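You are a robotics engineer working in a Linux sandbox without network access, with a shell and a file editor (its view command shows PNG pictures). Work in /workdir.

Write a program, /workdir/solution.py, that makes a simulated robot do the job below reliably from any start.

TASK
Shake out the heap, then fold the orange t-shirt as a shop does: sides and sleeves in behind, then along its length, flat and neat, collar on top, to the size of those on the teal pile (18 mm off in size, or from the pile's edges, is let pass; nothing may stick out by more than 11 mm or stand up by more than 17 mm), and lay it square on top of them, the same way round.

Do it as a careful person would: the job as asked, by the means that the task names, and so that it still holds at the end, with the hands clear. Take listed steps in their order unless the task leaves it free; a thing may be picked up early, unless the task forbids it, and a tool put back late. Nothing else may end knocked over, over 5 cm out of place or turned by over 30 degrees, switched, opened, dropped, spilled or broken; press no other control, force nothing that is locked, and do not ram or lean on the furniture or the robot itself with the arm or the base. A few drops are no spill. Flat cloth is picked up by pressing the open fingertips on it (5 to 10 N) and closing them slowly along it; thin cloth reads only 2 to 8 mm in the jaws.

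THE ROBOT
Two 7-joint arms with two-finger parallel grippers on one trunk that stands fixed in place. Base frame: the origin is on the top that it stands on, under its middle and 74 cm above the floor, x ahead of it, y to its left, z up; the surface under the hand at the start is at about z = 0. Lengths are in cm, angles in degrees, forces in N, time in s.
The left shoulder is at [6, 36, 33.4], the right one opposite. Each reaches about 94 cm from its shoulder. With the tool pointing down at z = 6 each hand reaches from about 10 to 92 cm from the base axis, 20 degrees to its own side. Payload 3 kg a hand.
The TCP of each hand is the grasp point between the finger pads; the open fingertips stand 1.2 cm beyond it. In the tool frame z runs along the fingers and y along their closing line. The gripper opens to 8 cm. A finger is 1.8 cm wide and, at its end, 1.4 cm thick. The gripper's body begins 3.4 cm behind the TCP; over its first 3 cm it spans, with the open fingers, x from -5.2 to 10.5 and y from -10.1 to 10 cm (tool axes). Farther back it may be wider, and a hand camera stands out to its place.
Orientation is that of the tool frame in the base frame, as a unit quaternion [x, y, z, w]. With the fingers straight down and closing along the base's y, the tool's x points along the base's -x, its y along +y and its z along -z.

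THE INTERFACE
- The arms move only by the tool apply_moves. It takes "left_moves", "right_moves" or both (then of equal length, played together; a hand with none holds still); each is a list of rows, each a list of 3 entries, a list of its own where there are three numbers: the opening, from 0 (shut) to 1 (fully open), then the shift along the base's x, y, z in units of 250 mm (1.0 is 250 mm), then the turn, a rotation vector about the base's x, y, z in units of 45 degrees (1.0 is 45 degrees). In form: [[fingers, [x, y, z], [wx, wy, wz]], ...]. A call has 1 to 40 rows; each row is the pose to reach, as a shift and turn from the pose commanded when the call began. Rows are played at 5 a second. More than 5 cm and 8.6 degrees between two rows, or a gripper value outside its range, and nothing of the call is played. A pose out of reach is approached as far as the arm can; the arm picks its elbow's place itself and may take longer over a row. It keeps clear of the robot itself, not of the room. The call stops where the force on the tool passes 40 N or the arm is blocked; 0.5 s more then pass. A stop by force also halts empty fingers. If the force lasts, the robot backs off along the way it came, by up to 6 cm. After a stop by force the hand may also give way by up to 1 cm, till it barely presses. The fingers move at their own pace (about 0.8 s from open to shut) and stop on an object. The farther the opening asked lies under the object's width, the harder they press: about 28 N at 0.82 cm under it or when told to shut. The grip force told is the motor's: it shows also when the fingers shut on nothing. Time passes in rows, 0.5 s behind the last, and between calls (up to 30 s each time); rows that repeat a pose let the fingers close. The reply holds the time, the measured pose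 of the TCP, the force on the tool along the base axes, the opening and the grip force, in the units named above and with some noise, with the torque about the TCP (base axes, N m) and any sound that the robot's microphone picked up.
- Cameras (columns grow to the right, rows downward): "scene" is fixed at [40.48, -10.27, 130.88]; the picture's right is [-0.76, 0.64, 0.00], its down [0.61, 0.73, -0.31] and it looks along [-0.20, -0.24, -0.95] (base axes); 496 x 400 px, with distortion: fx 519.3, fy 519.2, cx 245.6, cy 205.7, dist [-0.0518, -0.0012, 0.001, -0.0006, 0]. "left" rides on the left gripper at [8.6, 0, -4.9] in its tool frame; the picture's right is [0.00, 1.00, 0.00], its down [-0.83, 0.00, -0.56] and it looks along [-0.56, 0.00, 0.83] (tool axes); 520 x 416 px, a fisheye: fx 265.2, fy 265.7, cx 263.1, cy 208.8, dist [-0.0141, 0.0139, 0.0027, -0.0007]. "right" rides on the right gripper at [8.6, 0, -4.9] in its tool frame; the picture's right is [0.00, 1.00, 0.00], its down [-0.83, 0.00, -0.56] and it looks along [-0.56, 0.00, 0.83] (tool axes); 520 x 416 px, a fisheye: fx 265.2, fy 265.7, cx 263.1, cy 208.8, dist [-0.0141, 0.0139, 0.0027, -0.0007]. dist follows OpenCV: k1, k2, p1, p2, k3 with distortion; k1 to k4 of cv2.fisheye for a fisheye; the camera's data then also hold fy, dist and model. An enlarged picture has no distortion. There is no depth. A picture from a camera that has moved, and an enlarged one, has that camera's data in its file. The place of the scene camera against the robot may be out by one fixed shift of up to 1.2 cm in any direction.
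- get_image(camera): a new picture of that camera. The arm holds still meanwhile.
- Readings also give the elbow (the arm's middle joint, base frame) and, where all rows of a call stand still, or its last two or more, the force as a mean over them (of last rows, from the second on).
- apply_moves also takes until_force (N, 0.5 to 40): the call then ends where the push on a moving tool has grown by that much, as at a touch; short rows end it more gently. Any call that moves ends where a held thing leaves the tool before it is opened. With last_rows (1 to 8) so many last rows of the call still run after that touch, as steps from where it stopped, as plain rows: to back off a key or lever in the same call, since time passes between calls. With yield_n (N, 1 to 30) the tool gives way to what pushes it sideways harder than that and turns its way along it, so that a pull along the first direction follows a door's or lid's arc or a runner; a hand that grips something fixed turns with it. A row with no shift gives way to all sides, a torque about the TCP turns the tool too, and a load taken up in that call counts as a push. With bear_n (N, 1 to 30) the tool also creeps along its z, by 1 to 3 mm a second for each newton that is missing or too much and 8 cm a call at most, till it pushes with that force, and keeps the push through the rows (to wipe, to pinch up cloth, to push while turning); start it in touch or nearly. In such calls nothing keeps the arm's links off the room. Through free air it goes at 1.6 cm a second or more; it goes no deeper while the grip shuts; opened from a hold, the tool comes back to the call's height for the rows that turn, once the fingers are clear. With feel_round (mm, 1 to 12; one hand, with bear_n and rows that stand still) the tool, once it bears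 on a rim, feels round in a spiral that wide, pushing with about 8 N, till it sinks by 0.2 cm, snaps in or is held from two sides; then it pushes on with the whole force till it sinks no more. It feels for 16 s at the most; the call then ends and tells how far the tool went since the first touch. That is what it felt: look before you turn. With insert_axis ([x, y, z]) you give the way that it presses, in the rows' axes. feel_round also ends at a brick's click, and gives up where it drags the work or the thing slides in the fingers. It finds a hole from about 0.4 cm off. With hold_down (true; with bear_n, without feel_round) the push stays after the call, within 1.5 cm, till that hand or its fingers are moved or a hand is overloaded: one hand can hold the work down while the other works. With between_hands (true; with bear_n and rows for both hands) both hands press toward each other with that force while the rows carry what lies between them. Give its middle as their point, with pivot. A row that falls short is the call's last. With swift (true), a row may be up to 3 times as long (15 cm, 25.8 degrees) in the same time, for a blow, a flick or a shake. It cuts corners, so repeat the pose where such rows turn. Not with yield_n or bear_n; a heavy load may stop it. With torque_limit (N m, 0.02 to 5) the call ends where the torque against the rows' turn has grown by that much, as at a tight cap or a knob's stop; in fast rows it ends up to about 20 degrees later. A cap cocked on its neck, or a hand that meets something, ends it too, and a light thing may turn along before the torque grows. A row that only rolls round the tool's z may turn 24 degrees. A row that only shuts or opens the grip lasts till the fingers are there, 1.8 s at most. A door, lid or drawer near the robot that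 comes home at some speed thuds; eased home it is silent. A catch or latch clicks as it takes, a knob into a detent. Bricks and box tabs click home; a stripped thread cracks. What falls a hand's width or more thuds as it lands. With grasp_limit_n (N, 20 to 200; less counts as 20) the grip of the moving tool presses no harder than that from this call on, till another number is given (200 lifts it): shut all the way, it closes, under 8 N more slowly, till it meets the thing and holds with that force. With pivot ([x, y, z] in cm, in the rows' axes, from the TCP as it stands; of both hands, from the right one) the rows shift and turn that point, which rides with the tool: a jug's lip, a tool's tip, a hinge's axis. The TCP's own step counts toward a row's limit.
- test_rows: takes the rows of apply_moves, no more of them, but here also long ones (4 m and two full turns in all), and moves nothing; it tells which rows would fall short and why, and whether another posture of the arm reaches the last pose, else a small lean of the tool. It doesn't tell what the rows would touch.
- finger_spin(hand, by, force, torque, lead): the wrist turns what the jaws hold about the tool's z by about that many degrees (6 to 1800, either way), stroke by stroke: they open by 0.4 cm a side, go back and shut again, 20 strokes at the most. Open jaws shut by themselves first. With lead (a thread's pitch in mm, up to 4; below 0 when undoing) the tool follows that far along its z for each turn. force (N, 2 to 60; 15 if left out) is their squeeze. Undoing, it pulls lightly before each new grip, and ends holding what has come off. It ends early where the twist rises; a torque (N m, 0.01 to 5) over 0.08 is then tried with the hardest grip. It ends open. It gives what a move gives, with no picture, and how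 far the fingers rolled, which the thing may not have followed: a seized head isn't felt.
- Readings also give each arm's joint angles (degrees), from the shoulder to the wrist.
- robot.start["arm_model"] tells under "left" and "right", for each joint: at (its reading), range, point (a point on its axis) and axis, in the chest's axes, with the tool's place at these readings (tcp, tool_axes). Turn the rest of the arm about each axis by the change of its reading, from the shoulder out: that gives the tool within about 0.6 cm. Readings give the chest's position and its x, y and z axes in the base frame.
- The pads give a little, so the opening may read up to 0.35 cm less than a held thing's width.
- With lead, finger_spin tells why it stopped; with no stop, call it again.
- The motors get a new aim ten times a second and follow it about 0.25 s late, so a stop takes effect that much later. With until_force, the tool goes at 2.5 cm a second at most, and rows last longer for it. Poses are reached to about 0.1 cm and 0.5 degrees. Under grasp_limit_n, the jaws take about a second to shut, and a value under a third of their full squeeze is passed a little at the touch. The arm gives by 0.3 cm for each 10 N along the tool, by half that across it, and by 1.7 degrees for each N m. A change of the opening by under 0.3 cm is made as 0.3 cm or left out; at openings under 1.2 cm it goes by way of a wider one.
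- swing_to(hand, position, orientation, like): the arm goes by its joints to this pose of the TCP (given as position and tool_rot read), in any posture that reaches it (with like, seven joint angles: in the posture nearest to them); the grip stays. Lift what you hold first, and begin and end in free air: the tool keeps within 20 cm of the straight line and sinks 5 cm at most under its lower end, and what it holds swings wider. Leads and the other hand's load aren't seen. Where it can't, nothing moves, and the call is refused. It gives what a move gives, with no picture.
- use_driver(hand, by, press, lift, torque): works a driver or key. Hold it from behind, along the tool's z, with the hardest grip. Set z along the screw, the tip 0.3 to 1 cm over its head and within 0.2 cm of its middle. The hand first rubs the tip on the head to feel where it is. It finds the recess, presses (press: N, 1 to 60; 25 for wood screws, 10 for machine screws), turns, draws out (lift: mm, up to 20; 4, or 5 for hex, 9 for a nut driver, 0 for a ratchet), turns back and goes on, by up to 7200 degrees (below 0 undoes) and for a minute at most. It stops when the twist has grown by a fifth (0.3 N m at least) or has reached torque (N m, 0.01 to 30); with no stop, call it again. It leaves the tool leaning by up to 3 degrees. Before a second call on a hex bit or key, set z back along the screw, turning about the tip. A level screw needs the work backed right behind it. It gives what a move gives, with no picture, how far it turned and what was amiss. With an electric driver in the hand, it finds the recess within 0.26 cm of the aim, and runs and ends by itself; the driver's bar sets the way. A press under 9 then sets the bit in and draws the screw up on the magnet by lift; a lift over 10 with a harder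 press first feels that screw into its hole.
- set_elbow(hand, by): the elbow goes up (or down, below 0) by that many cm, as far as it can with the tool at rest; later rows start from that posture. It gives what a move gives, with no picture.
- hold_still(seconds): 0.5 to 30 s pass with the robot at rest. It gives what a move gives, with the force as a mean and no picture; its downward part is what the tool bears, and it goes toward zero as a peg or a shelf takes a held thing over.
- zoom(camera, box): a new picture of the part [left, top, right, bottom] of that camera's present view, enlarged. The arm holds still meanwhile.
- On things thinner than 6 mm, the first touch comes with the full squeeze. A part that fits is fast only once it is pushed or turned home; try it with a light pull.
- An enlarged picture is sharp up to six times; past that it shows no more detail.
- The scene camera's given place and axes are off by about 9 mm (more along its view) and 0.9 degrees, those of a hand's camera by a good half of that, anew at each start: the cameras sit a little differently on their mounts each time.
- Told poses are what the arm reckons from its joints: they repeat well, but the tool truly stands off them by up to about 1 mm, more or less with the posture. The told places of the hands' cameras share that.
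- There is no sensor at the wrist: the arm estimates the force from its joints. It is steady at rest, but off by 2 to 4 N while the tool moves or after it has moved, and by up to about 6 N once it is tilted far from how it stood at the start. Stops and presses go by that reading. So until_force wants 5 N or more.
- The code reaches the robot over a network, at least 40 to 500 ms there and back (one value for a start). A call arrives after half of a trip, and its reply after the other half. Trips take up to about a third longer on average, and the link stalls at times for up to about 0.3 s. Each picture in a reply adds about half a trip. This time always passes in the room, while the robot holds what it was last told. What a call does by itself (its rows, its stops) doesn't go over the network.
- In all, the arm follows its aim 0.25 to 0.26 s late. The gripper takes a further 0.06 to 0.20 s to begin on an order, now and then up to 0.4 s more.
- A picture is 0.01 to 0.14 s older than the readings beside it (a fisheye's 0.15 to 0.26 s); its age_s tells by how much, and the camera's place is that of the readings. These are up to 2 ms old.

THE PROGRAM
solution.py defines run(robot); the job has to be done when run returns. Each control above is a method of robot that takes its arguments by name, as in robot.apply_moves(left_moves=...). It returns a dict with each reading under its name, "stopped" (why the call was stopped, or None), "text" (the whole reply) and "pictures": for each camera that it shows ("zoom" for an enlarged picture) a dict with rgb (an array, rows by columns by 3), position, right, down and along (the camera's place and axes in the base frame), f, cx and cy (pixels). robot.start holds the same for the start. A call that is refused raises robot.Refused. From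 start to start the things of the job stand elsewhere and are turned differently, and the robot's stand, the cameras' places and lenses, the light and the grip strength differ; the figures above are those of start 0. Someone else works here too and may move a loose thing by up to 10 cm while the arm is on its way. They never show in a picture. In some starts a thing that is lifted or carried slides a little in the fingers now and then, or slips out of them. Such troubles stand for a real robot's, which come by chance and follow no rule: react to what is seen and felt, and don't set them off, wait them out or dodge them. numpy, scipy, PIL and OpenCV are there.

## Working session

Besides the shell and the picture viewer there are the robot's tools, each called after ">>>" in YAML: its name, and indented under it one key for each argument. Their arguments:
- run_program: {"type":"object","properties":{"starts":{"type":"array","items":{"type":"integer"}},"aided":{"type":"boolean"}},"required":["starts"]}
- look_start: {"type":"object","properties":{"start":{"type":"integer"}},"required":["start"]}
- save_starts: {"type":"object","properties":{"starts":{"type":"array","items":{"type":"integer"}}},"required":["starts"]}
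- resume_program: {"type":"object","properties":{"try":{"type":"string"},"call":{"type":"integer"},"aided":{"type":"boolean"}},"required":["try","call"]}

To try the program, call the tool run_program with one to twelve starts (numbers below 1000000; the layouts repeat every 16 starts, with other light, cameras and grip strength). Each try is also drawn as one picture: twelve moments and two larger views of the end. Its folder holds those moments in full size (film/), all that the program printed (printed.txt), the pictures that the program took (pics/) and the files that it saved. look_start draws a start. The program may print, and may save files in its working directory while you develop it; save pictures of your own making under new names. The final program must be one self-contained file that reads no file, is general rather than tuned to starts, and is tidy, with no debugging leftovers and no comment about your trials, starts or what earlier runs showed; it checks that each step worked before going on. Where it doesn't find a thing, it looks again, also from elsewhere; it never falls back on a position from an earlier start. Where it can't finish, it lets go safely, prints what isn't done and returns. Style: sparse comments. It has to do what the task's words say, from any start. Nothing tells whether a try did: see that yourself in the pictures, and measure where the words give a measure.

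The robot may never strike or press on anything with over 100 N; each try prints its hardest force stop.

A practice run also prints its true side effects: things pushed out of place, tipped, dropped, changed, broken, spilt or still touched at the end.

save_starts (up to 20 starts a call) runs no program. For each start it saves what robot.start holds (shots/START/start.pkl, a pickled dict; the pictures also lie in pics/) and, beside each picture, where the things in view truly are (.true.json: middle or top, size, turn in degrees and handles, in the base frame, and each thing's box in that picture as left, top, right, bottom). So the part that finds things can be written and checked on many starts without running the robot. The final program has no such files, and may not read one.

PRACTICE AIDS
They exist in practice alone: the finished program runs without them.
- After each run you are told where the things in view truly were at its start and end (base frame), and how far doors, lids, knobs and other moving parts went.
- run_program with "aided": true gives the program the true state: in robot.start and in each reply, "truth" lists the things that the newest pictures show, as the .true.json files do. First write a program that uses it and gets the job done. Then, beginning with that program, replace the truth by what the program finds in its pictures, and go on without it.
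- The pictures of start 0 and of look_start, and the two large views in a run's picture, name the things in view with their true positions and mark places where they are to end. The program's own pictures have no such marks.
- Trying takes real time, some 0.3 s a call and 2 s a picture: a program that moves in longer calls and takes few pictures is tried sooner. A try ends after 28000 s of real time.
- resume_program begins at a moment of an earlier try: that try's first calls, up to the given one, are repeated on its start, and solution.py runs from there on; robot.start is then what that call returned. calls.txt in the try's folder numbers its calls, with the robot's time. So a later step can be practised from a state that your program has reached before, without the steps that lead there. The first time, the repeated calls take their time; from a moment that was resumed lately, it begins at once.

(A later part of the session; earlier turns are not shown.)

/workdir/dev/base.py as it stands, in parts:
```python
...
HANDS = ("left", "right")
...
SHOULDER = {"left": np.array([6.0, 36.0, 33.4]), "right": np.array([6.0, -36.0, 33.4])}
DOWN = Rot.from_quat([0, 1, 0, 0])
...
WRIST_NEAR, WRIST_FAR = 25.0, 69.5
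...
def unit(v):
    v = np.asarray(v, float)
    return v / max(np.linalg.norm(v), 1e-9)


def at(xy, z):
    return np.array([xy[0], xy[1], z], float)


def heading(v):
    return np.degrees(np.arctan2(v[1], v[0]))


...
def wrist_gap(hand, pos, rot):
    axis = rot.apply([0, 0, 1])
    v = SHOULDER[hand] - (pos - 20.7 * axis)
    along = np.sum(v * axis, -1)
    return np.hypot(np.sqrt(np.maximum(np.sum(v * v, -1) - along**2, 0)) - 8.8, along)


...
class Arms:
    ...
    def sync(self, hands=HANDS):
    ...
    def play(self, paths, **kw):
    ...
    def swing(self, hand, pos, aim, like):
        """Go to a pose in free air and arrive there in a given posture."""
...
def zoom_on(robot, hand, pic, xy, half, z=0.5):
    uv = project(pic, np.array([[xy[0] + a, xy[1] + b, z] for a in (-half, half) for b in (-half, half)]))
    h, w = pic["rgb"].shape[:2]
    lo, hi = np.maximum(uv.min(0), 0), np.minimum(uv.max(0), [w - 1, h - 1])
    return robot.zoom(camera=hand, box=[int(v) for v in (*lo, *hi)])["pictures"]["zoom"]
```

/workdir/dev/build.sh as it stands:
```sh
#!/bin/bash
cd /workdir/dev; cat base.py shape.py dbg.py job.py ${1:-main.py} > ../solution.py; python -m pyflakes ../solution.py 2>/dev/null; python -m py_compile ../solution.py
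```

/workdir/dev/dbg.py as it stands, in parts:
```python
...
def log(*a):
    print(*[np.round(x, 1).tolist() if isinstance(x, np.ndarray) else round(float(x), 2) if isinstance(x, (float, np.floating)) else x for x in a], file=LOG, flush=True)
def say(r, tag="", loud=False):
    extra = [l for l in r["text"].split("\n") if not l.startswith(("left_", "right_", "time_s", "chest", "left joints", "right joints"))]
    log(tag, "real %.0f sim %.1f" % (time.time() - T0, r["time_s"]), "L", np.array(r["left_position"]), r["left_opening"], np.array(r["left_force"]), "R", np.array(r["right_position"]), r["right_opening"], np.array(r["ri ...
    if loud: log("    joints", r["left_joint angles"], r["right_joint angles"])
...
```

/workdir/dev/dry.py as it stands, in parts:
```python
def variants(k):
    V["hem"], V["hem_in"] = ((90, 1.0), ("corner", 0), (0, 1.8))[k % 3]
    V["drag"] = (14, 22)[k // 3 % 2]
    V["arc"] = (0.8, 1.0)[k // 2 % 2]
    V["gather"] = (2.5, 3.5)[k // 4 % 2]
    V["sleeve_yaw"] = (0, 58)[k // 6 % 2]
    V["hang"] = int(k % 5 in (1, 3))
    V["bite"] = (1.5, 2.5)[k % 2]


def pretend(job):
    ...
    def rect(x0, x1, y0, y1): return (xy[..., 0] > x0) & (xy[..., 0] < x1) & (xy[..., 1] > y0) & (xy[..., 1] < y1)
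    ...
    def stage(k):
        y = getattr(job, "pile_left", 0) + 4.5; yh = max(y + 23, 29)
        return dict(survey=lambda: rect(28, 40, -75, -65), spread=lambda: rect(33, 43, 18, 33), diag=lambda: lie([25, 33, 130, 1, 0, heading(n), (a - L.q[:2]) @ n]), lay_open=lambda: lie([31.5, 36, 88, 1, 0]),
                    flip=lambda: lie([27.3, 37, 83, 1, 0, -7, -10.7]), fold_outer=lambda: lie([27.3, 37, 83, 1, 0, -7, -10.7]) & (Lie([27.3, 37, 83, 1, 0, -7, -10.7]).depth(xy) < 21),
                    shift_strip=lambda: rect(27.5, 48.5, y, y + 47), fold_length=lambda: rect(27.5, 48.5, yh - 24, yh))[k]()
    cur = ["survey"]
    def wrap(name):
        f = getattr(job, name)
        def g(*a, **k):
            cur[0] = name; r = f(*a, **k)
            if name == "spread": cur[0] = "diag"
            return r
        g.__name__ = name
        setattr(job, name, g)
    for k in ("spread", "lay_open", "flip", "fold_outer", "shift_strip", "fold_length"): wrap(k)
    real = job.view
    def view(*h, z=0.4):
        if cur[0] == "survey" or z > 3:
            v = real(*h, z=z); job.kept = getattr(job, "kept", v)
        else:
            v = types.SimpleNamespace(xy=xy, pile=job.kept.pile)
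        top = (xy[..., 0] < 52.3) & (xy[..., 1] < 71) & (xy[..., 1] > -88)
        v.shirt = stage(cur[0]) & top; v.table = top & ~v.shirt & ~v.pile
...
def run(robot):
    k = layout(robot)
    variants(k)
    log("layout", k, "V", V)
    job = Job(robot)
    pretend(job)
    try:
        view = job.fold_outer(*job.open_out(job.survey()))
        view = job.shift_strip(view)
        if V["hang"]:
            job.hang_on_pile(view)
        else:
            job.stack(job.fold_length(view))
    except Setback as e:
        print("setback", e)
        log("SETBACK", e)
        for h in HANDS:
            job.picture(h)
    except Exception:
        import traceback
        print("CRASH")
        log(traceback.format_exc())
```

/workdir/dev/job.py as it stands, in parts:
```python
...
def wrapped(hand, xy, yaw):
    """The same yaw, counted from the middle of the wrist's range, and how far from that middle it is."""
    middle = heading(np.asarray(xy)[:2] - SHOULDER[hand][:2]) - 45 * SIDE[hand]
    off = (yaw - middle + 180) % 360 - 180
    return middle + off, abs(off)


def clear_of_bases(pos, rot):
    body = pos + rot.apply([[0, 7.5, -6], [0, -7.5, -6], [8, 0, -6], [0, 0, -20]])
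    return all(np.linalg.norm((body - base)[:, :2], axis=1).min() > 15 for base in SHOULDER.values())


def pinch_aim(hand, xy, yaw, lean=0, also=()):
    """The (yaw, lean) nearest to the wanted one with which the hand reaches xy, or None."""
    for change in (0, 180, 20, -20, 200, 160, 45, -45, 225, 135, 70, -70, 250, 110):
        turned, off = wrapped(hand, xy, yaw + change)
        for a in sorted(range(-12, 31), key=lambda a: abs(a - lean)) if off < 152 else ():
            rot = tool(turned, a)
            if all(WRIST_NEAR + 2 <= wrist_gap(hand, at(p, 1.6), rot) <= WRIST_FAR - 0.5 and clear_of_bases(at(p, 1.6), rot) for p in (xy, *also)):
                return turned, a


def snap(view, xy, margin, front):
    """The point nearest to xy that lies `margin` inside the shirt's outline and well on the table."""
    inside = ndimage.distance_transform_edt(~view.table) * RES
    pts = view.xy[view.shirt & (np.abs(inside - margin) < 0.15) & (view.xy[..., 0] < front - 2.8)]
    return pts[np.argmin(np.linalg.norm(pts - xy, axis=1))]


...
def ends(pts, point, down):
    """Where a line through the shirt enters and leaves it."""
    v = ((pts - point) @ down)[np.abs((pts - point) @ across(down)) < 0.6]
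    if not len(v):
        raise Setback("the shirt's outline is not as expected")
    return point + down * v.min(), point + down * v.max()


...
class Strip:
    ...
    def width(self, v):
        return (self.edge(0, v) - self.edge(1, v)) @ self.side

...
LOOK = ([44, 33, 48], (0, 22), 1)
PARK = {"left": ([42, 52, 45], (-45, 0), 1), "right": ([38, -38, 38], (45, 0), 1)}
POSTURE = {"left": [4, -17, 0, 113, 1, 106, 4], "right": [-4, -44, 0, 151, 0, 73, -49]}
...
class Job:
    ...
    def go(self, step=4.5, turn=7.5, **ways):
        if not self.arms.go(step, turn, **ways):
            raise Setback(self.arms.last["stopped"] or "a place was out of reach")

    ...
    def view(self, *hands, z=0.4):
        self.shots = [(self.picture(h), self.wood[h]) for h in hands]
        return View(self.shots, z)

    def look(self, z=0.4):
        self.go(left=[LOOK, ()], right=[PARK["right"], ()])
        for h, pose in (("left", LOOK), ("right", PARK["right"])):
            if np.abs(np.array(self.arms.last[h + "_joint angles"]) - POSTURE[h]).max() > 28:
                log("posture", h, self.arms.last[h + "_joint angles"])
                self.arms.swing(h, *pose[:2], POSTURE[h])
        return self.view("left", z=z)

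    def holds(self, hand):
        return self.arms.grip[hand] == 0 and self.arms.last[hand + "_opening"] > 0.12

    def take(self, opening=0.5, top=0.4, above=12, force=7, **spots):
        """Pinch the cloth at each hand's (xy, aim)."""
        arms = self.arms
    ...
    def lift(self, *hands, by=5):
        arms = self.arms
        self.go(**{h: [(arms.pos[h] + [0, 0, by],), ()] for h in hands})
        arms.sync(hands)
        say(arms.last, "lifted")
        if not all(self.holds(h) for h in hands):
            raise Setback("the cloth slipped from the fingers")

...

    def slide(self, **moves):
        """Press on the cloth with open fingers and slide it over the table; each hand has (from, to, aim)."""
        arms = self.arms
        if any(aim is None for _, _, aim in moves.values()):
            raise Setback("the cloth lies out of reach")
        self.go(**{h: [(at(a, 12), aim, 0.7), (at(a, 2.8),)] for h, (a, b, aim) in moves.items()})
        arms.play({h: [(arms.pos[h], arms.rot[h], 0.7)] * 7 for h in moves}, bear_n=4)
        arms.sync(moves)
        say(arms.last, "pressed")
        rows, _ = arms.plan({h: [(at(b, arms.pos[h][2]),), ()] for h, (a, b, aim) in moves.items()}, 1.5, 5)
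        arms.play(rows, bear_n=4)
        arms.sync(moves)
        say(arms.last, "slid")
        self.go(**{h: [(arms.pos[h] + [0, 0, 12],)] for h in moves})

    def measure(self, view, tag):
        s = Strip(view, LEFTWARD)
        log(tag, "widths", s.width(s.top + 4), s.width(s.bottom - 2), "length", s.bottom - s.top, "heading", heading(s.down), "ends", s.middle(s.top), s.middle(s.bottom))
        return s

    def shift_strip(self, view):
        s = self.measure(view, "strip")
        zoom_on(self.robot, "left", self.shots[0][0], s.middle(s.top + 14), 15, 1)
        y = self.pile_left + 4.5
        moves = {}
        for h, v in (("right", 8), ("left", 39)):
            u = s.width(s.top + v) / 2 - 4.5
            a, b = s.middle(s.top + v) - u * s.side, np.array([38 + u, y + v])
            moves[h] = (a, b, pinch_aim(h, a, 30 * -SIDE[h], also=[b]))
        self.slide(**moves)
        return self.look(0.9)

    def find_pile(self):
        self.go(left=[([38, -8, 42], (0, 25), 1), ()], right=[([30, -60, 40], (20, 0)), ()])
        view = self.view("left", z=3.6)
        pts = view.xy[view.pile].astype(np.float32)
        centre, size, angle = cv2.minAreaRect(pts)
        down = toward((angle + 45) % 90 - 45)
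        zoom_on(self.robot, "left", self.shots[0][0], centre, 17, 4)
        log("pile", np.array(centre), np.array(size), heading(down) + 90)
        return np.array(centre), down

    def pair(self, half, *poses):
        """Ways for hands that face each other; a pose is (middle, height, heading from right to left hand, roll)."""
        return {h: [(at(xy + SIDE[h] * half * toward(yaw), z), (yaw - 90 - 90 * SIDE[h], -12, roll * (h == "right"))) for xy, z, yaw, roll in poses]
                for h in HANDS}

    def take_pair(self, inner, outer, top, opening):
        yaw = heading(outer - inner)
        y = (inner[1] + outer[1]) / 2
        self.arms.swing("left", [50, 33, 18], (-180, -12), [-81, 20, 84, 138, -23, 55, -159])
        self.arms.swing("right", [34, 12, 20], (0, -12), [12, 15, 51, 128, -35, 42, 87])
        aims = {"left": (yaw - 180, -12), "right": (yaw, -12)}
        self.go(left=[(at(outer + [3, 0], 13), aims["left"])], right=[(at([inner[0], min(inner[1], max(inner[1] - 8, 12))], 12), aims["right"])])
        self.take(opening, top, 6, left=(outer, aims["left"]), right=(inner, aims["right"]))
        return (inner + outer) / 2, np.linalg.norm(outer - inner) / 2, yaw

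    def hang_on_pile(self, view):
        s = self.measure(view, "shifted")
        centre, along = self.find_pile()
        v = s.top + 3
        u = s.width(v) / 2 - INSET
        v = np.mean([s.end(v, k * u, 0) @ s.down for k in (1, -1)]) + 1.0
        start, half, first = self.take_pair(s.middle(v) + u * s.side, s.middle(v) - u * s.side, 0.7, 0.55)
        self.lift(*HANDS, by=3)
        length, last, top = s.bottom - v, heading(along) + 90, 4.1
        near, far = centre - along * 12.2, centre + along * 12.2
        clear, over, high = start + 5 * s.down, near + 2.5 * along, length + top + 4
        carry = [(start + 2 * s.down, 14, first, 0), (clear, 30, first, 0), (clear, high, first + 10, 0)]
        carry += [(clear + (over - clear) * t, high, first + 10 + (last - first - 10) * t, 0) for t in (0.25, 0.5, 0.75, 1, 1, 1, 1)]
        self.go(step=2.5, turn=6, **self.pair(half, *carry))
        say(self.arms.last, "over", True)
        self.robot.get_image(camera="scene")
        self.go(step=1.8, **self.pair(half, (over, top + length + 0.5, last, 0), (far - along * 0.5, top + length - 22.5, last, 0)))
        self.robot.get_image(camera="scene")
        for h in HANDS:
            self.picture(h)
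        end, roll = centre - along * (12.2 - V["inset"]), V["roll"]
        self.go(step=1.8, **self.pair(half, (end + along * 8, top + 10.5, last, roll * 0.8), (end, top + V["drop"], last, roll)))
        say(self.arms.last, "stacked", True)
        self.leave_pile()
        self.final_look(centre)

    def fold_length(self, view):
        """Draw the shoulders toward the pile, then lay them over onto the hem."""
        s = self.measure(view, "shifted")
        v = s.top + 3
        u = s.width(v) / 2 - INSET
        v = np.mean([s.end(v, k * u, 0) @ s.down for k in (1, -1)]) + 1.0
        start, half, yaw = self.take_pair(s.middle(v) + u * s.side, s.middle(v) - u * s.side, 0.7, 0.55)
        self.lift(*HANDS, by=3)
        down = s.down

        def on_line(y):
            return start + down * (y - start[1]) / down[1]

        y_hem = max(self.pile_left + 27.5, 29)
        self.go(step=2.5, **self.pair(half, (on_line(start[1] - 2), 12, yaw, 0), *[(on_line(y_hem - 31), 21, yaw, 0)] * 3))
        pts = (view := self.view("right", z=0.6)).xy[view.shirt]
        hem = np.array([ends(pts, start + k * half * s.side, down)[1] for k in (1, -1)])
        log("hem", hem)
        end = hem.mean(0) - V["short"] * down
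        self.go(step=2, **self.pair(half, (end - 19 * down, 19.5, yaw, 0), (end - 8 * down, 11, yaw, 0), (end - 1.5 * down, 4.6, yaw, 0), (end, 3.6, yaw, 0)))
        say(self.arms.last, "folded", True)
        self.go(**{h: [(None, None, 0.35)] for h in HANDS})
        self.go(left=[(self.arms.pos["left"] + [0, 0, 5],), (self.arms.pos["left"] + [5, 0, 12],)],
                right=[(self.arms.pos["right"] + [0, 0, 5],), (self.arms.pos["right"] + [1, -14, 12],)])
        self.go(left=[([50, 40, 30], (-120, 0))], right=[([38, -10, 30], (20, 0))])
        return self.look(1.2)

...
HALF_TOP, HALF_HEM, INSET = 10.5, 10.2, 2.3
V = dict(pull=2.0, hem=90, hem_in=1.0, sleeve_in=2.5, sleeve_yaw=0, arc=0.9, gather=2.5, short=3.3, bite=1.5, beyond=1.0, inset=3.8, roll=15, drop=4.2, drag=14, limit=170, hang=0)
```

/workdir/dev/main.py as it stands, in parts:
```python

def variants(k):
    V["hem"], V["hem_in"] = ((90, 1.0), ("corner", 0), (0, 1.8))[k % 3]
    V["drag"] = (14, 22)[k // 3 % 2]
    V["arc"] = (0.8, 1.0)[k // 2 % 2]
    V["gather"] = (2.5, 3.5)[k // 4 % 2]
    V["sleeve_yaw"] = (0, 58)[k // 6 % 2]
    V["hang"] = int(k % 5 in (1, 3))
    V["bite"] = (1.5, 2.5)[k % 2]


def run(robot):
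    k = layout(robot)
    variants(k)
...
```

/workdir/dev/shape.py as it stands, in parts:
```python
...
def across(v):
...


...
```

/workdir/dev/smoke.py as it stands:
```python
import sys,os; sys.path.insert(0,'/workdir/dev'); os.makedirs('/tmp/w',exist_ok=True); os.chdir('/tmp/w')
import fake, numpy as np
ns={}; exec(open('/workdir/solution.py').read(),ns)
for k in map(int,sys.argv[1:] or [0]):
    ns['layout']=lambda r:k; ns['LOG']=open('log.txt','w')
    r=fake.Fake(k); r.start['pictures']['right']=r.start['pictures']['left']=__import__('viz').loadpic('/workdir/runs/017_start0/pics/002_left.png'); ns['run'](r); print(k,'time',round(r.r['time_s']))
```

```bash
cd /workdir; grep -h "pinch" runs/017_start6/log.txt runs/017_start4/log.txt | cut -c1-200
python - <<'EOF'
import re
s=open('/workdir/dev/job.py').read()
old=s[s.index("def clear_of_bases"):s.index("def snap(")]
new='''def clear_of_bases(pos, rot):
    body = pos + np.array([[0, 7.5, -6], [0, -7.5, -6], [8, 0, -6], [0, 0, -20]]) @ np.swapaxes(rot.as_matrix(), -1, -2)
    return np.all([np.linalg.norm((body - base)[..., :2], axis=-1).min(-1) > 15 for base in SHOULDER.values()], 0)


def pinch_aim(hand, xy, yaw, lean=0, also=(), swivel=20):
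    """The (yaw, lean) nearest to the wanted one with which the hand reaches xy, or None; `swivel` degrees of yaw weigh as 6 of lean."""
    change, leans = [a.ravel() for a in np.meshgrid(np.arange(-90, 270, 10.0), np.arange(-12, 31, 2.0))]
    yaws, off = wrapped(hand, xy, yaw + change)
    rot = Rot.from_euler("ZY", np.c_[yaws, leans], degrees=True) * DOWN
    fine = off < 152
    for p in (xy, *also):
        gap = wrist_gap(hand, at(p, 1.6), rot)
        fine &= (gap > WRIST_NEAR + 2) & (gap < WRIST_FAR - 0.5) & clear_of_bases(at(p, 1.6), rot)
    cost = np.abs((change + 90) % 180 - 90) / swivel + np.abs(leans - lean) / 6 + 2.0 * (change > 90)
    if fine.any():
        k = np.argmin(np.where(fine, cost, np.inf))
        return yaws[k], leans[k]


'''
s=s.replace(old,new)
old=s[s.index("    def look(self"):s.index("    def holds(")]
new='''    def look(self, z=0.4):
        arms = self.arms
        near = {h: [([36, arms.pos[h][1], max(arms.pos[h][2], 26)],)] for h in HANDS if arms.pos[h][0] < 32}
        if near:
            arms.go(**near)
        arms.go(left=[LOOK, ()], right=[PARK["right"], ()])
        for h, pose in (("left", LOOK), ("right", PARK["right"])):
            if np.abs(np.array(arms.last[h + "_joint angles"]) - POSTURE[h]).max() > 28:
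                log("posture", h, arms.last[h + "_joint angles"])
                arms.swing(h, *pose[:2], POSTURE[h])
        return self.view("left", z=z)

'''
s=s.replace(old,new)
old=s[s.index("        self.go(**{h: [(at(a, 12), aim, 0.7), (at(a, 2.8),)]"):s.index("        say(arms.last, \"slid\")")]
new='''        self.go(**{h: [(at(a, 12), aim, 0.7), (at(a, 4.5),), (at(a, 2.3),)] for h, (a, b, aim) in moves.items()})
        arms.play({h: [(arms.pos[h], arms.rot[h], 0.7)] * 20 for h in moves}, bear_n=V["press"])
        arms.sync(moves)
        say(arms.last, "pressed")
        arms.go(1.5, 5, **{h: [(at(b, arms.pos[h][2] - 0.1),), ()] for h, (a, b, aim) in moves.items()})
        arms.sync(moves)
'''
s=s.replace(old,new)
s=s.replace("drag=14, limit=170","drag=14, press=5, limit=170")
open('/workdir/dev/job.py','w').write(s)
EOF
dev/build.sh dry.py; time python dev/smoke.py 0 1; grep -E "two hands|flip grips|sleeve|CRASH|Trace|SETB" /tmp/w/log.txt | cut -c1-250
```

```text
pinch 0.50 7 real 148 sim 13.9 L [42.0, 52.0, 45.0] 7.99 [-1.8, -0.1, -0.5] R [35.4, -41.0, 1.6] 0.31 [-0.8, 0.2, 7.1] 
pinch 0.55 7 real 440 sim 42.5 L [32.3, 31.1, 1.8] 0.52 [-4.4, -1.4, 7.1] R [37.9, 6.1, 27.8] 0.31 [-0.3, -1.1, -0.7] 
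pinch 0.50 7 real 643 sim 73.8 L [21.9, 58.4, 1.5] 0.41 [-2.5, -0.9, 1.5] R [48.4, 28.2, 1.5] 0.32 [-2.5, -0.6, 1.4] 
pinch 0.50 7 real 907 sim 110.0 L [39.5, 58.2, 1.5] 0.29 [-4.8, -1.1, 7.4] R [40.3, 17.5, 1.5] 0.4 [-0.9, -2.7, 6.3] 
pinch 0.45 7 real 1133 sim 138.1 L [46.0, 58.7, 1.5] 0.25 [-3.5, 0.6, 6.3] R [49.1, 23.0, 1.4] 0.34 [-1.8, -0.9, 7.4] 
pinch 0.55 7 real 1420 sim 187.4 L [30.0, 15.6, 1.6] 0.29 [-3.5, 2.9, 10.6] R [17.4, 20.1, 1.7] 0.0 [-0.4, 0.2, 7.0] 
pinch 0.50 7 real 170 sim 14.4 L [42.0, 52.0, 45.0] 8.01 [0.5, 0.9, -1.1] R [31.0, -51.4, 1.6] 0.37 [-1.6, 1.2, 15.9] 
pinch 0.55 7 real 409 sim 37.5 L [36.6, 29.5, 1.5] 0.31 [0.5, 0.4, 3.4] R [38.0, 6.1, 23.4] 0.32 [-1.0, -1.4, -3.9] 
pinch 0.50 7 real 670 sim 75.7 L [23.6, 60.8, 1.5] 0.34 [-1.4, -0.1, 7.8] R [39.6, 22.1, 1.4] 0.48 [-0.2, -2.3, 6.9] 
pinch 0.50 7 real 894 sim 112.1 L [42.0, 52.0, 45.0] 7.99 [0.6, 0.4, -0.6] R [45.3, 27.2, 1.5] 0.37 [0.1, -3.0, 6.8] 
pinch 0.55 7 real 1152 sim 134.1 L [32.4, 29.0, 1.9] 0.41 [-1.6, 2.7, 8.8] R [37.8, 5.8, 26.2] 0.34 [1.0, -1.1, -1.1] 
pinch 0.50 7 real 1453 sim 167.3 L [21.3, 58.0, 1.4] 0.26 [1.0, 1.3, 0.7] R [40.2, 23.6, 1.5] 0.36 [0.4, -1.2, 0.8] 
pinch 0.50 7 real 1650 sim 205.9 L [44.4, 56.7, 1.4] 0.42 [-0.8, -0.6, 6.5] R [39.8, 15.3, 1.5] 0.37 [-0.4, -1.6, 6.8] 
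pinch 0.45 7 real 1797 sim 240.2 L [44.2, 61.5, 1.5] 0.34 [-1.2, 2.3, 7.0] R [48.9, 24.2, 1.4] 0.24 [-0.3, -1.0, 7.2] 
0 time 206
1 time 191
layout 1 V {'pull': 2.0, 'hem': 'corner', 'hem_in': 0, 'sleeve_in': 2.5, 'sleeve_yaw': 0, 'arc': 0.8, 'gather': 2.5, 'short': 3.3, 'bite': 2.5, 'beyond': 1.0, 'inset': 3.8, 'roll': 15, 'drop': 4.2, 'drag': 14, 'press': 5, 'limit': 170, 'hang': 1}
two hands [-14.0, 5.8] [-16.0, 46.8] (array([47.2, 28.2]), (np.float64(39.92966001122633), np.float64(0.0))) (array([23.2, 59. ]), (np.float64(109.92966001123057), np.float64(22.0)))
flip grips [40.6, 16.0] [47.8, 58.0] {'right': (np.float64(87.68252665785302), np.float64(0.0)), 'left': (np.float64(-92.31747334214698), np.float64(0.0))}
sleeve [48.6, 21.6] [-23.0, 11.1] 33.7 hem [45.4, 57.6] [-15.5, 46.4] 26.13
real	0m11.016s
user	0m11.617s
sys	0m0.374s
```

```bash
cd /workdir; sed -i 's/np.arange(-12, 31, 2.0)/np.arange(-16, 31, 2.0)/' dev/job.py; dev/build.sh dry.py; python dev/smoke.py 0; grep -E "two hands|flip grips|sleeve |CRASH|Trace|SETB" /tmp/w/log.txt | cut -c1-250; cat dev/looks.py; cat dev/show.sh
```

```text
0 time 206
two hands [-14.0, 5.8] [-16.0, 46.8] (array([47.2, 28.2]), (np.float64(39.92966001122633), np.float64(0.0))) (array([23.2, 59. ]), (np.float64(-100.07033998876943), np.float64(-16.0)))
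flip grips [40.6, 16.0] [42.3, 58.4] {'right': (np.float64(87.68252665785302), np.float64(0.0)), 'left': (np.float64(-2.317473342146986), np.float64(0.0))}
sleeve [48.6, 21.6] [-23.0, 11.1] 33.7 hem [45.4, 57.6] [-15.5, 46.4] 26.13
import sys; sys.path.insert(0,'/workdir/dev')
from sheet import *
run=sys.argv[1]; starts=sys.argv[2].split(','); n=int(sys.argv[3]) if len(sys.argv)>3 else 6; last=len(sys.argv)>4
ims=[]; B=(10,60,0,68); res=0.27 if n>4 else 0.2
for s in starts:
    row=[]
    for p in sorted(glob.glob(f'/workdir/runs/{run}_start{s}/pics/*_left.png'))[1:]:
        pic=loadpic(p)
        if pic['position'][2]>45 and abs(pic['position'][1]-33)<3 and int(os.path.basename(p)[:3])>4:
            im=grid(ortho(pic,B,res,0.5),B,res)
            im=np.clip(im*(105/max(40,np.median(im[im>8]))*0.9),0,255).astype(np.uint8).copy()
            cv2.putText(im,s+':'+os.path.basename(p)[:3],(30,im.shape[0]-5),0,0.45,(255,255,255),1); row.append(im)
    row=row[-n:] if last else row[:n]
    ims+=row+[np.zeros((10,10,3),np.uint8)]*(n-len(row))
cv2.imwrite('/workdir/pics/a.png',tile(ims,n))
#!/bin/bash
# usage: show.sh RUN [grep-pattern]
for d in /workdir/runs/$1_start*; do echo "== $(basename $d)"; grep -E "${2:-.}" $d/log.txt | sed 's/out of reach, approached as far as the arm can//g; s/the arm would meet the other arm/MEET/g; s/real [0-9]* //; s/, /,/g' | cut -c1-${3:-260}; done
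```

>>> run_program:
  starts: [1,2,15,6]
  aided: true

```text
start 1: the program ran to its end; ended at 221 s after 94 calls; force stops 1, the hardest at 40 N; side effects: none; picture: runs/019_start1/film.png
truly, at the start (base frame, cm): orange t-shirt middle [26.2, -45.4, 3.6], its own corners (two of the hem, then the upper outer ends) [[26.6, -38.1, 0.3], [28.3, -46.6, 2.0], [16.1, -47.0, 0.1], [33.9, -40.0, 0.1]], the middle of its top edge [21.4, -54.7, 0.3], 17% lying open; folded teal t-shirt middle [32.4, -6.4, 3.1], turned 115.0 degrees; folded teal t-shirt middle [31.6, -7.3, 1.0], turned 112.0 degrees
truly, at the end (base frame, cm): orange t-shirt middle [26.2, -45.4, 3.6], its own corners (two of the hem, then the upper outer ends) [[26.6, -38.1, 0.3], [28.3, -46.6, 2.0], [16.1, -47.0, 0.1], [33.9, -40.0, 0.1]], the middle of its top edge [21.4, -54.7, 0.3], 17% lying open; folded teal t-shirt middle [32.4, -6.4, 3.1], turned 115.0 degrees; folded teal t-shirt middle [31.6, -7.3, 1.0], turned 112.0 degrees

start 2: the program ran to its end; ended at 245 s after 101 calls; force stops 1, the hardest at 40 N; side effects: none; picture: runs/019_start2/film.png
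truly, at the start (base frame, cm): orange t-shirt middle [26.2, -45.4, 3.6], its own corners (two of the hem, then the upper outer ends) [[26.6, -38.1, 0.3], [28.3, -46.6, 2.0], [16.1, -47.0, 0.1], [33.9, -40.0, 0.1]], the middle of its top edge [21.4, -54.7, 0.3], 17% lying open; folded teal t-shirt middle [28.8, -6.2, 3.1], turned 95.0 degrees; folded teal t-shirt middle [27.6, -7.0, 1.0], turned 93.0 degrees
truly, at the end (base frame, cm): orange t-shirt middle [26.2, -45.4, 3.6], its own corners (two of the hem, then the upper outer ends) [[26.6, -38.1, 0.3], [28.3, -46.6, 2.0], [16.1, -47.0, 0.1], [33.9, -40.0, 0.1]], the middle of its top edge [21.4, -54.7, 0.3], 17% lying open; folded teal t-shirt middle [28.8, -6.2, 3.1], turned 95.0 degrees; folded teal t-shirt middle [27.6, -7.0, 1.0], turned 93.0 degrees

start 15: the program ran to its end; ended at 276 s after 101 calls; force stops 1, the hardest at 40 N; side effects: none; picture: runs/019_start15/film.png
truly, at the start (base frame, cm): orange t-shirt middle [26.2, -45.4, 3.6], its own corners (two of the hem, then the upper outer ends) [[26.6, -38.1, 0.3], [28.3, -46.6, 2.0], [16.1, -47.0, 0.1], [33.9, -40.0, 0.1]], the middle of its top edge [21.4, -54.7, 0.3], 17% lying open; folded teal t-shirt middle [32.2, -14.9, 3.1], turned 121.0 degrees; folded teal t-shirt middle [31.6, -15.8, 1.0], turned 118.0 degrees
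truly, at the end (base frame, cm): orange t-shirt middle [26.2, -45.4, 3.6], its own corners (two of the hem, then the upper outer ends) [[26.6, -38.1, 0.3], [28.3, -46.6, 2.0], [16.1, -47.0, 0.1], [33.9, -40.0, 0.1]], the middle of its top edge [21.4, -54.7, 0.3], 17% lying open; folded teal t-shirt middle [32.2, -14.9, 3.1], turned 121.0 degrees; folded teal t-shirt middle [31.6, -15.8, 1.0], turned 118.0 degrees

start 6: the program ran to its end; ended at 222 s after 92 calls; force stops 1, the hardest at 40 N; side effects: none; picture: runs/019_start6/film.png
truly, at the start (base frame, cm): orange t-shirt middle [26.2, -45.4, 3.6], its own corners (two of the hem, then the upper outer ends) [[26.6, -38.1, 0.3], [28.3, -46.6, 2.0], [16.1, -47.0, 0.1], [33.9, -40.0, 0.1]], the middle of its top edge [21.4, -54.7, 0.3], 17% lying open; folded teal t-shirt middle [32.5, -4.5, 3.1], turned 107.0 degrees; folded teal t-shirt middle [31.5, -5.8, 1.0], turned 104.0 degrees
truly, at the end (base frame, cm): orange t-shirt middle [26.2, -45.4, 3.6], its own corners (two of the hem, then the upper outer ends) [[26.6, -38.1, 0.3], [28.3, -46.6, 2.0], [16.1, -47.0, 0.1], [33.9, -40.0, 0.1]], the middle of its top edge [21.4, -54.7, 0.3], 17% lying open; folded teal t-shirt middle [32.5, -4.5, 3.1], turned 107.0 degrees; folded teal t-shirt middle [31.5, -5.8, 1.0], turned 104.0 degrees
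```

```bash
cd /workdir; dev/show.sh 019 "SHORT|pressed|slid|SETB|CRASH" 250; cat runs/019_start6/printed.txt | head
```

```text
== 019_start1
pressed sim 164.7 L [34.9,51.6,1.3] 5.58 [-2.3,-2.8,3.9] R [31.2,20.8,1.2] 5.55 [-1.8,-2.1,5.9] 
SHORT sim 165.7 L [35.5,51.3,1.3] 5.61 [-0.5,-1.4,0.4] R [31.8,20.6,1.3] 5.55 [0.3,0.0,1.7] stopped in row 2 (right hand): the force on the tool passed its limit 
slid sim 165.7 L [35.5,51.3,1.3] 5.61 [-0.5,-1.4,0.4] R [31.8,20.6,1.3] 5.55 [0.3,0.0,1.7] stopped in row 2 (right hand): the force on the tool passed its limit 
== 019_start15
pressed sim 180.2 L [34.9,51.6,1.3] 5.56 [0.0,-0.5,5.3] R [31.2,20.8,1.2] 5.59 [-0.5,0.7,6.1] 
SHORT sim 181.5 L [35.0,51.3,1.4] 5.59 [0.7,-1.8,-1.4] R [31.3,20.6,1.3] 5.6 [-3.1,0.8,1.3] stopped in row 2 (right hand): the force on the tool passed its limit 
slid sim 181.5 L [35.0,51.3,1.4] 5.59 [0.7,-1.8,-1.4] R [31.3,20.6,1.3] 5.6 [-3.1,0.8,1.3] stopped in row 2 (right hand): the force on the tool passed its limit 
== 019_start2
pressed sim 161.4 L [35.0,51.5,1.3] 5.56 [-1.4,1.0,4.3] R [31.2,20.7,1.2] 5.62 [-3.2,-3.1,3.3] 
SHORT sim 162.3 L [35.2,51.3,1.4] 5.56 [-2.3,-1.3,1.2] R [32.6,20.2,1.2] 5.59 [-0.5,-1.5,-0.3] stopped in row 2 (left hand): the force on the tool passed its limit a
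slid sim 162.3 L [35.2,51.3,1.4] 5.56 [-2.3,-1.3,1.2] R [32.6,20.2,1.2] 5.59 [-0.5,-1.5,-0.3] stopped in row 2 (left hand): the force on the tool passed its limit a
== 019_start6
pressed sim 166.1 L [35.0,51.5,1.3] 5.56 [-6.1,-1.0,6.3] R [31.2,20.7,1.2] 5.56 [-1.1,-2.7,5.4] 
SHORT sim 167.1 L [35.0,51.6,1.3] 5.62 [-1.2,-3.4,3.7] R [31.4,20.7,1.2] 5.6 [-0.2,0.0,0.2] stopped in row 2 (right hand): the force on the tool passed its limit 
slid sim 167.1 L [35.0,51.6,1.3] 5.62 [-1.2,-3.4,3.7] R [31.4,20.7,1.2] 5.6 [-0.2,0.0,0.2] stopped in row 2 (right hand): the force on the tool passed its limit 
```

```bash
cd /workdir; python - <<'EOF'
s=open('/workdir/dev/job.py').read()
old=s[s.index("    def slide(self"):s.index("    def measure(self")]
s=s.replace(old,"")
old=s[s.index("    def shift_strip(self"):s.index("    def find_pile(self")]
s=s.replace(old,"")
s=s.replace('''        log(tag, "widths", s.width(s.top + 4), s.width(s.bottom - 2), "length", s.bottom - s.top, "heading", heading(s.down), "ends", s.middle(s.top), s.middle(s.bottom))
''','''        log(tag, "widths", s.width(s.top + 4), s.width(s.bottom - 2), "length", s.bottom - s.top, "heading", heading(s.down), "ends", s.middle(s.top), s.middle(s.bottom))
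        zoom_on(self.robot, "left", self.shots[0][0], s.middle(s.top + 14), 15, 1)
''')
old=s[s.index("    def take_pair(self"):s.index("    def hang_on_pile(self")]
new='''    def take_pair(self, inner, outer, top, opening):
        yaw = heading(outer - inner)
        self.arms.swing("left", [50, 33, 18], (-180, -12), [-81, 20, 84, 138, -23, 55, -159])
        self.arms.swing("right", [30, 8, 20], (0, -12), [12, 15, 51, 128, -35, 42, 87])
        aims = {"left": (yaw - 180, -12), "right": (yaw, -12)}
        self.go(left=[(at(outer + [4, 0], 13), aims["left"])], right=[(at([inner[0], min(inner[1], max(inner[1] - 8, 12))], 12), aims["right"])])
        self.take(opening, top, 6, left=(outer, aims["left"]), right=(inner, aims["right"]))
        return (inner + outer) / 2, np.linalg.norm(outer - inner) / 2, yaw

    def take_shoulders(self, s):
        v = s.top + 3
        u = s.width(v) / 2 - V["inset_u"]
        v = np.mean([s.end(v, k * u, 0) @ s.down for k in (1, -1)]) + V["shoulder_in"]
        log("shoulders", s.middle(v), u, v - s.top)
        grips = self.take_pair(s.middle(v) + u * s.side, s.middle(v) - u * s.side, 0.7, 0.55)
        self.lift(*HANDS, by=3)
        return *grips, s.bottom - v

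'''
s=s.replace(old,new)
old=s[s.index('        s = self.measure(view, "shifted")\n        centre, along'):s.index("        near, far = centre - along")]
new='''        s = self.measure(view, "strip")
        centre, along = self.find_pile()
        start, half, first, length = self.take_shoulders(s)
        last, top = heading(along) + 90, 4.1
'''
s=s.replace(old,new)
s=s.replace('''        clear, over, high = start + 5 * s.down, near + 2.5 * along, length + top + 4
        carry = [(start + 2 * s.down, 14, first, 0), (clear, 30, first, 0), (clear, high, first + 10, 0)]
''','''        clear, over, high = np.array([36, start[1] + 5]), near + V["land"] * along, length + top + 4
        carry = [(start + [2, 0], 14, first, 0), (start + [7, 3], 30, first + 5, 0), (clear, high, first + 10, 0)]
''')
old=s[s.index('        """Draw the shoulders toward the pile'):s.index('        say(self.arms.last, "folded", True)')]
new='''        """Draw the shoulders toward the pile, then lay them over onto the hem."""
        s = self.measure(view, "strip")
        start, half, first, length = self.take_shoulders(s)
        aside = np.array([41, max(self.pile_left + 27.5, 29) - 31])
        down = unit(s.middle(s.bottom) - aside)
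        yaw = heading(down) - 90
        self.go(step=2.5, **self.pair(half, (start + [3, -1], 13, first, 0), (aside + 9 * down, 22, yaw, 0), *[(aside, 21, yaw, 0)] * 3))
        pts = (view := self.view("right", z=0.6)).xy[view.shirt]
        far = pts[pts @ down > (pts @ down).max() - 10]
        across_hem = far @ across(down)
        middle = far.mean(0) + across(down) * ((across_hem.max() + across_hem.min()) / 2 - across_hem.mean())
        down = unit(middle - aside)
        hem = np.array([ends(pts, middle + k * half * across(down), down)[1] for k in (1, -1)])
        log("hem", hem, heading(down), yaw)
        yaw = heading(down) - 90
        end = hem.mean(0) - V["short"] * down
        self.go(step=2, **self.pair(half, (end - 19 * down, 19.5, yaw, 0), (end - 8 * down, 11, yaw, 0), (end - 1.5 * down, 4.6, yaw, 0), (end, 3.6, yaw, 0)))
'''
s=s.replace(old,new)
s=s.replace("press=5,","inset_u=2.3, shoulder_in=1.0, land=2.5,")
open('/workdir/dev/job.py','w').write(s)
for f in ('main.py','dry.py'):
    s=open('/workdir/dev/'+f).read()
    s=s.replace("        view = job.shift_strip(view)\n","")
    s=s.replace('"fold_outer", "shift_strip", ','"fold_outer", ')
    s=s.replace('V["hang"] = int(k % 5 in (1, 3))','V["hang"] = int(k in (0, 1, 4, 6, 9, 11, 13))')
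    s=s.replace("fold_length=lambda: rect(27.5, 48.5, yh - 24, yh)","fold_length=lambda: rect(26.5, 47.5, yh - 24, yh)")
    open('/workdir/dev/'+f,'w').write(s)
EOF
dev/build.sh dry.py; python dev/smoke.py 0 2; grep -E "shoulders|hem |CRASH|Trace|SETB|Error" /tmp/w/log.txt | cut -c1-250
```

```text
0 time 171
2 time 191
sleeve [48.6, 21.6] [-23.0, 11.1] 33.7 hem [45.4, 57.6] [-15.5, 46.4] 26.13
shoulders [24.5, 15.8] 8.23 2.3
hem [[27.9, 29.1], [44.5, 29.1]] 98.82 9.99
```

>>> run_program:
  starts: [1,2,15,6,3,13,9,8]
  aided: true

```text
start 1: the program ran to its end; ended at 210 s after 88 calls; force stops 0; side effects: none; picture: runs/020_start1/film.png
truly, at the start (base frame, cm): orange t-shirt middle [26.2, -45.4, 3.6], its own corners (two of the hem, then the upper outer ends) [[26.6, -38.1, 0.3], [28.3, -46.6, 2.0], [16.1, -47.0, 0.1], [33.9, -40.0, 0.1]], the middle of its top edge [21.4, -54.7, 0.3], 17% lying open; folded teal t-shirt middle [32.4, -6.4, 3.1], turned 115.0 degrees; folded teal t-shirt middle [31.6, -7.3, 1.0], turned 112.0 degrees
truly, at the end (base frame, cm): orange t-shirt middle [26.2, -45.4, 3.6], its own corners (two of the hem, then the upper outer ends) [[26.6, -38.1, 0.3], [28.3, -46.6, 2.0], [16.1, -47.0, 0.1], [33.9, -40.0, 0.1]], the middle of its top edge [21.4, -54.7, 0.3], 17% lying open; folded teal t-shirt middle [32.4, -6.4, 3.1], turned 115.0 degrees; folded teal t-shirt middle [31.6, -7.3, 1.0], turned 112.0 degrees

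start 2: the program ran to its end; ended at 233 s after 97 calls; force stops 0; side effects: none; picture: runs/020_start2/film.png
truly, at the start (base frame, cm): orange t-shirt middle [26.2, -45.4, 3.6], its own corners (two of the hem, then the upper outer ends) [[26.6, -38.1, 0.3], [28.3, -46.6, 2.0], [16.1, -47.0, 0.1], [33.9, -40.0, 0.1]], the middle of its top edge [21.4, -54.7, 0.3], 17% lying open; folded teal t-shirt middle [28.8, -6.2, 3.1], turned 95.0 degrees; folded teal t-shirt middle [27.6, -7.0, 1.0], turned 93.0 degrees
truly, at the end (base frame, cm): orange t-shirt middle [26.2, -45.4, 3.6], its own corners (two of the hem, then the upper outer ends) [[26.6, -38.1, 0.3], [28.3, -46.6, 2.0], [16.1, -47.0, 0.1], [33.9, -40.0, 0.1]], the middle of its top edge [21.4, -54.7, 0.3], 17% lying open; folded teal t-shirt middle [28.8, -6.2, 3.1], turned 95.0 degrees; folded teal t-shirt middle [27.6, -7.0, 1.0], turned 93.0 degrees

start 15: the program ran to its end; ended at 258 s after 96 calls; force stops 0; side effects: none; picture: runs/020_start15/film.png
truly, at the start (base frame, cm): orange t-shirt middle [26.2, -45.4, 3.6], its own corners (two of the hem, then the upper outer ends) [[26.6, -38.1, 0.3], [28.3, -46.6, 2.0], [16.1, -47.0, 0.1], [33.9, -40.0, 0.1]], the middle of its top edge [21.4, -54.7, 0.3], 17% lying open; folded teal t-shirt middle [32.2, -14.9, 3.1], turned 121.0 degrees; folded teal t-shirt middle [31.6, -15.8, 1.0], turned 118.0 degrees
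truly, at the end (base frame, cm): orange t-shirt middle [26.2, -45.4, 3.6], its own corners (two of the hem, then the upper outer ends) [[26.6, -38.1, 0.3], [28.3, -46.6, 2.0], [16.1, -47.0, 0.1], [33.9, -40.0, 0.1]], the middle of its top edge [21.4, -54.7, 0.3], 17% lying open; folded teal t-shirt middle [32.2, -14.9, 3.1], turned 121.0 degrees; folded teal t-shirt middle [31.6, -15.8, 1.0], turned 118.0 degrees

start 6: the program ran to its end; ended at 200 s after 86 calls; force stops 0; side effects: none; picture: runs/020_start6/film.png
truly, at the start (base frame, cm): orange t-shirt middle [26.2, -45.4, 3.6], its own corners (two of the hem, then the upper outer ends) [[26.6, -38.1, 0.3], [28.3, -46.6, 2.0], [16.1, -47.0, 0.1], [33.9, -40.0, 0.1]], the middle of its top edge [21.4, -54.7, 0.3], 17% lying open; folded teal t-shirt middle [32.5, -4.5, 3.1], turned 107.0 degrees; folded teal t-shirt middle [31.5, -5.8, 1.0], turned 104.0 degrees
truly, at the end (base frame, cm): orange t-shirt middle [26.2, -45.4, 3.6], its own corners (two of the hem, then the upper outer ends) [[26.6, -38.1, 0.3], [28.3, -46.6, 2.0], [16.1, -47.0, 0.1], [33.9, -40.0, 0.1]], the middle of its top edge [21.4, -54.7, 0.3], 17% lying open; folded teal t-shirt middle [32.5, -4.5, 3.1], turned 107.0 degrees; folded teal t-shirt middle [31.5, -5.8, 1.0], turned 104.0 degrees

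start 3: the program ran to its end; ended at 242 s after 95 calls; force stops 0; side effects: none; picture: runs/020_start3/film.png
truly, at the start (base frame, cm): orange t-shirt middle [26.2, -45.4, 3.6], its own corners (two of the hem, then the upper outer ends) [[26.6, -38.1, 0.3], [28.3, -46.6, 2.0], [16.1, -47.0, 0.1], [33.9, -40.0, 0.1]], the middle of its top edge [21.4, -54.7, 0.3], 17% lying open; folded teal t-shirt middle [33.7, -15.7, 3.1], turned 91.0 degrees; folded teal t-shirt middle [32.9, -16.2, 1.0], turned 88.0 degrees
truly, at the end (base frame, cm): orange t-shirt middle [26.2, -45.4, 3.6], its own corners (two of the hem, then the upper outer ends) [[26.6, -38.1, 0.3], [28.3, -46.6, 2.0], [16.1, -47.0, 0.1], [33.9, -40.0, 0.1]], the middle of its top edge [21.4, -54.7, 0.3], 17% lying open; folded teal t-shirt middle [33.7, -15.7, 3.1], turned 91.0 degrees; folded teal t-shirt middle [32.9, -16.2, 1.0], turned 88.0 degrees

start 13: the program ran to its end; ended at 201 s after 88 calls; force stops 0; side effects: none; picture: runs/020_start13/film.png
truly, at the start (base frame, cm): orange t-shirt middle [26.2, -45.4, 3.6], its own corners (two of the hem, then the upper outer ends) [[26.6, -38.1, 0.3], [28.3, -46.6, 2.0], [16.1, -47.0, 0.1], [33.9, -40.0, 0.1]], the middle of its top edge [21.4, -54.7, 0.3], 17% lying open; folded teal t-shirt middle [32.9, -14.5, 3.1], turned 70.0 degrees; folded teal t-shirt middle [31.9, -14.7, 1.0], turned 67.0 degrees
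truly, at the end (base frame, cm): orange t-shirt middle [26.2, -45.4, 3.6], its own corners (two of the hem, then the upper outer ends) [[26.6, -38.1, 0.3], [28.3, -46.6, 2.0], [16.1, -47.0, 0.1], [33.9, -40.0, 0.1]], the middle of its top edge [21.4, -54.7, 0.3], 17% lying open; folded teal t-shirt middle [32.9, -14.5, 3.1], turned 70.0 degrees; folded teal t-shirt middle [31.9, -14.7, 1.0], turned 67.0 degrees

start 9: the program ran to its end; ended at 211 s after 85 calls; force stops 0; side effects: none; picture: runs/020_start9/film.png
truly, at the start (base frame, cm): orange t-shirt middle [26.2, -45.4, 3.6], its own corners (two of the hem, then the upper outer ends) [[26.6, -38.1, 0.3], [28.3, -46.6, 2.0], [16.1, -47.0, 0.1], [33.9, -40.0, 0.1]], the middle of its top edge [21.4, -54.7, 0.3], 17% lying open; folded teal t-shirt middle [27.8, -6.1, 3.1], turned 111.0 degrees; folded teal t-shirt middle [27.0, -7.2, 1.0], turned 108.0 degrees
truly, at the end (base frame, cm): orange t-shirt middle [26.2, -45.4, 3.6], its own corners (two of the hem, then the upper outer ends) [[26.6, -38.1, 0.3], [28.3, -46.6, 2.0], [16.1, -47.0, 0.1], [33.9, -40.0, 0.1]], the middle of its top edge [21.4, -54.7, 0.3], 17% lying open; folded teal t-shirt middle [27.8, -6.1, 3.1], turned 111.0 degrees; folded teal t-shirt middle [27.0, -7.2, 1.0], turned 108.0 degrees

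start 8: the program ran to its end; ended at 242 s after 96 calls; force stops 0; side effects: none; picture: runs/020_start8/film.png
truly, at the start (base frame, cm): orange t-shirt middle [26.2, -45.4, 3.6], its own corners (two of the hem, then the upper outer ends) [[26.6, -38.1, 0.3], [28.3, -46.6, 2.0], [16.1, -47.0, 0.1], [33.9, -40.0, 0.1]], the middle of its top edge [21.4, -54.7, 0.3], 17% lying open; folded teal t-shirt middle [29.1, -6.9, 3.1], turned 117.0 degrees; folded teal t-shirt middle [28.4, -7.7, 1.0], turned 114.0 degrees
truly, at the end (base frame, cm): orange t-shirt middle [26.2, -45.4, 3.6], its own corners (two of the hem, then the upper outer ends) [[26.6, -38.1, 0.3], [28.3, -46.6, 2.0], [16.1, -47.0, 0.1], [33.9, -40.0, 0.1]], the middle of its top edge [21.4, -54.7, 0.3], 17% lying open; folded teal t-shirt middle [29.1, -6.9, 3.1], turned 117.0 degrees; folded teal t-shirt middle [28.4, -7.7, 1.0], turned 114.0 degrees
```

```bash
cd /workdir; dev/show.sh 020 "SHORT|SETB|CRASH|setback" 250; dev/build.sh
```

```text
== 020_start1
== 020_start13
== 020_start15
== 020_start2
== 020_start3
== 020_start6
== 020_start8
== 020_start9
```

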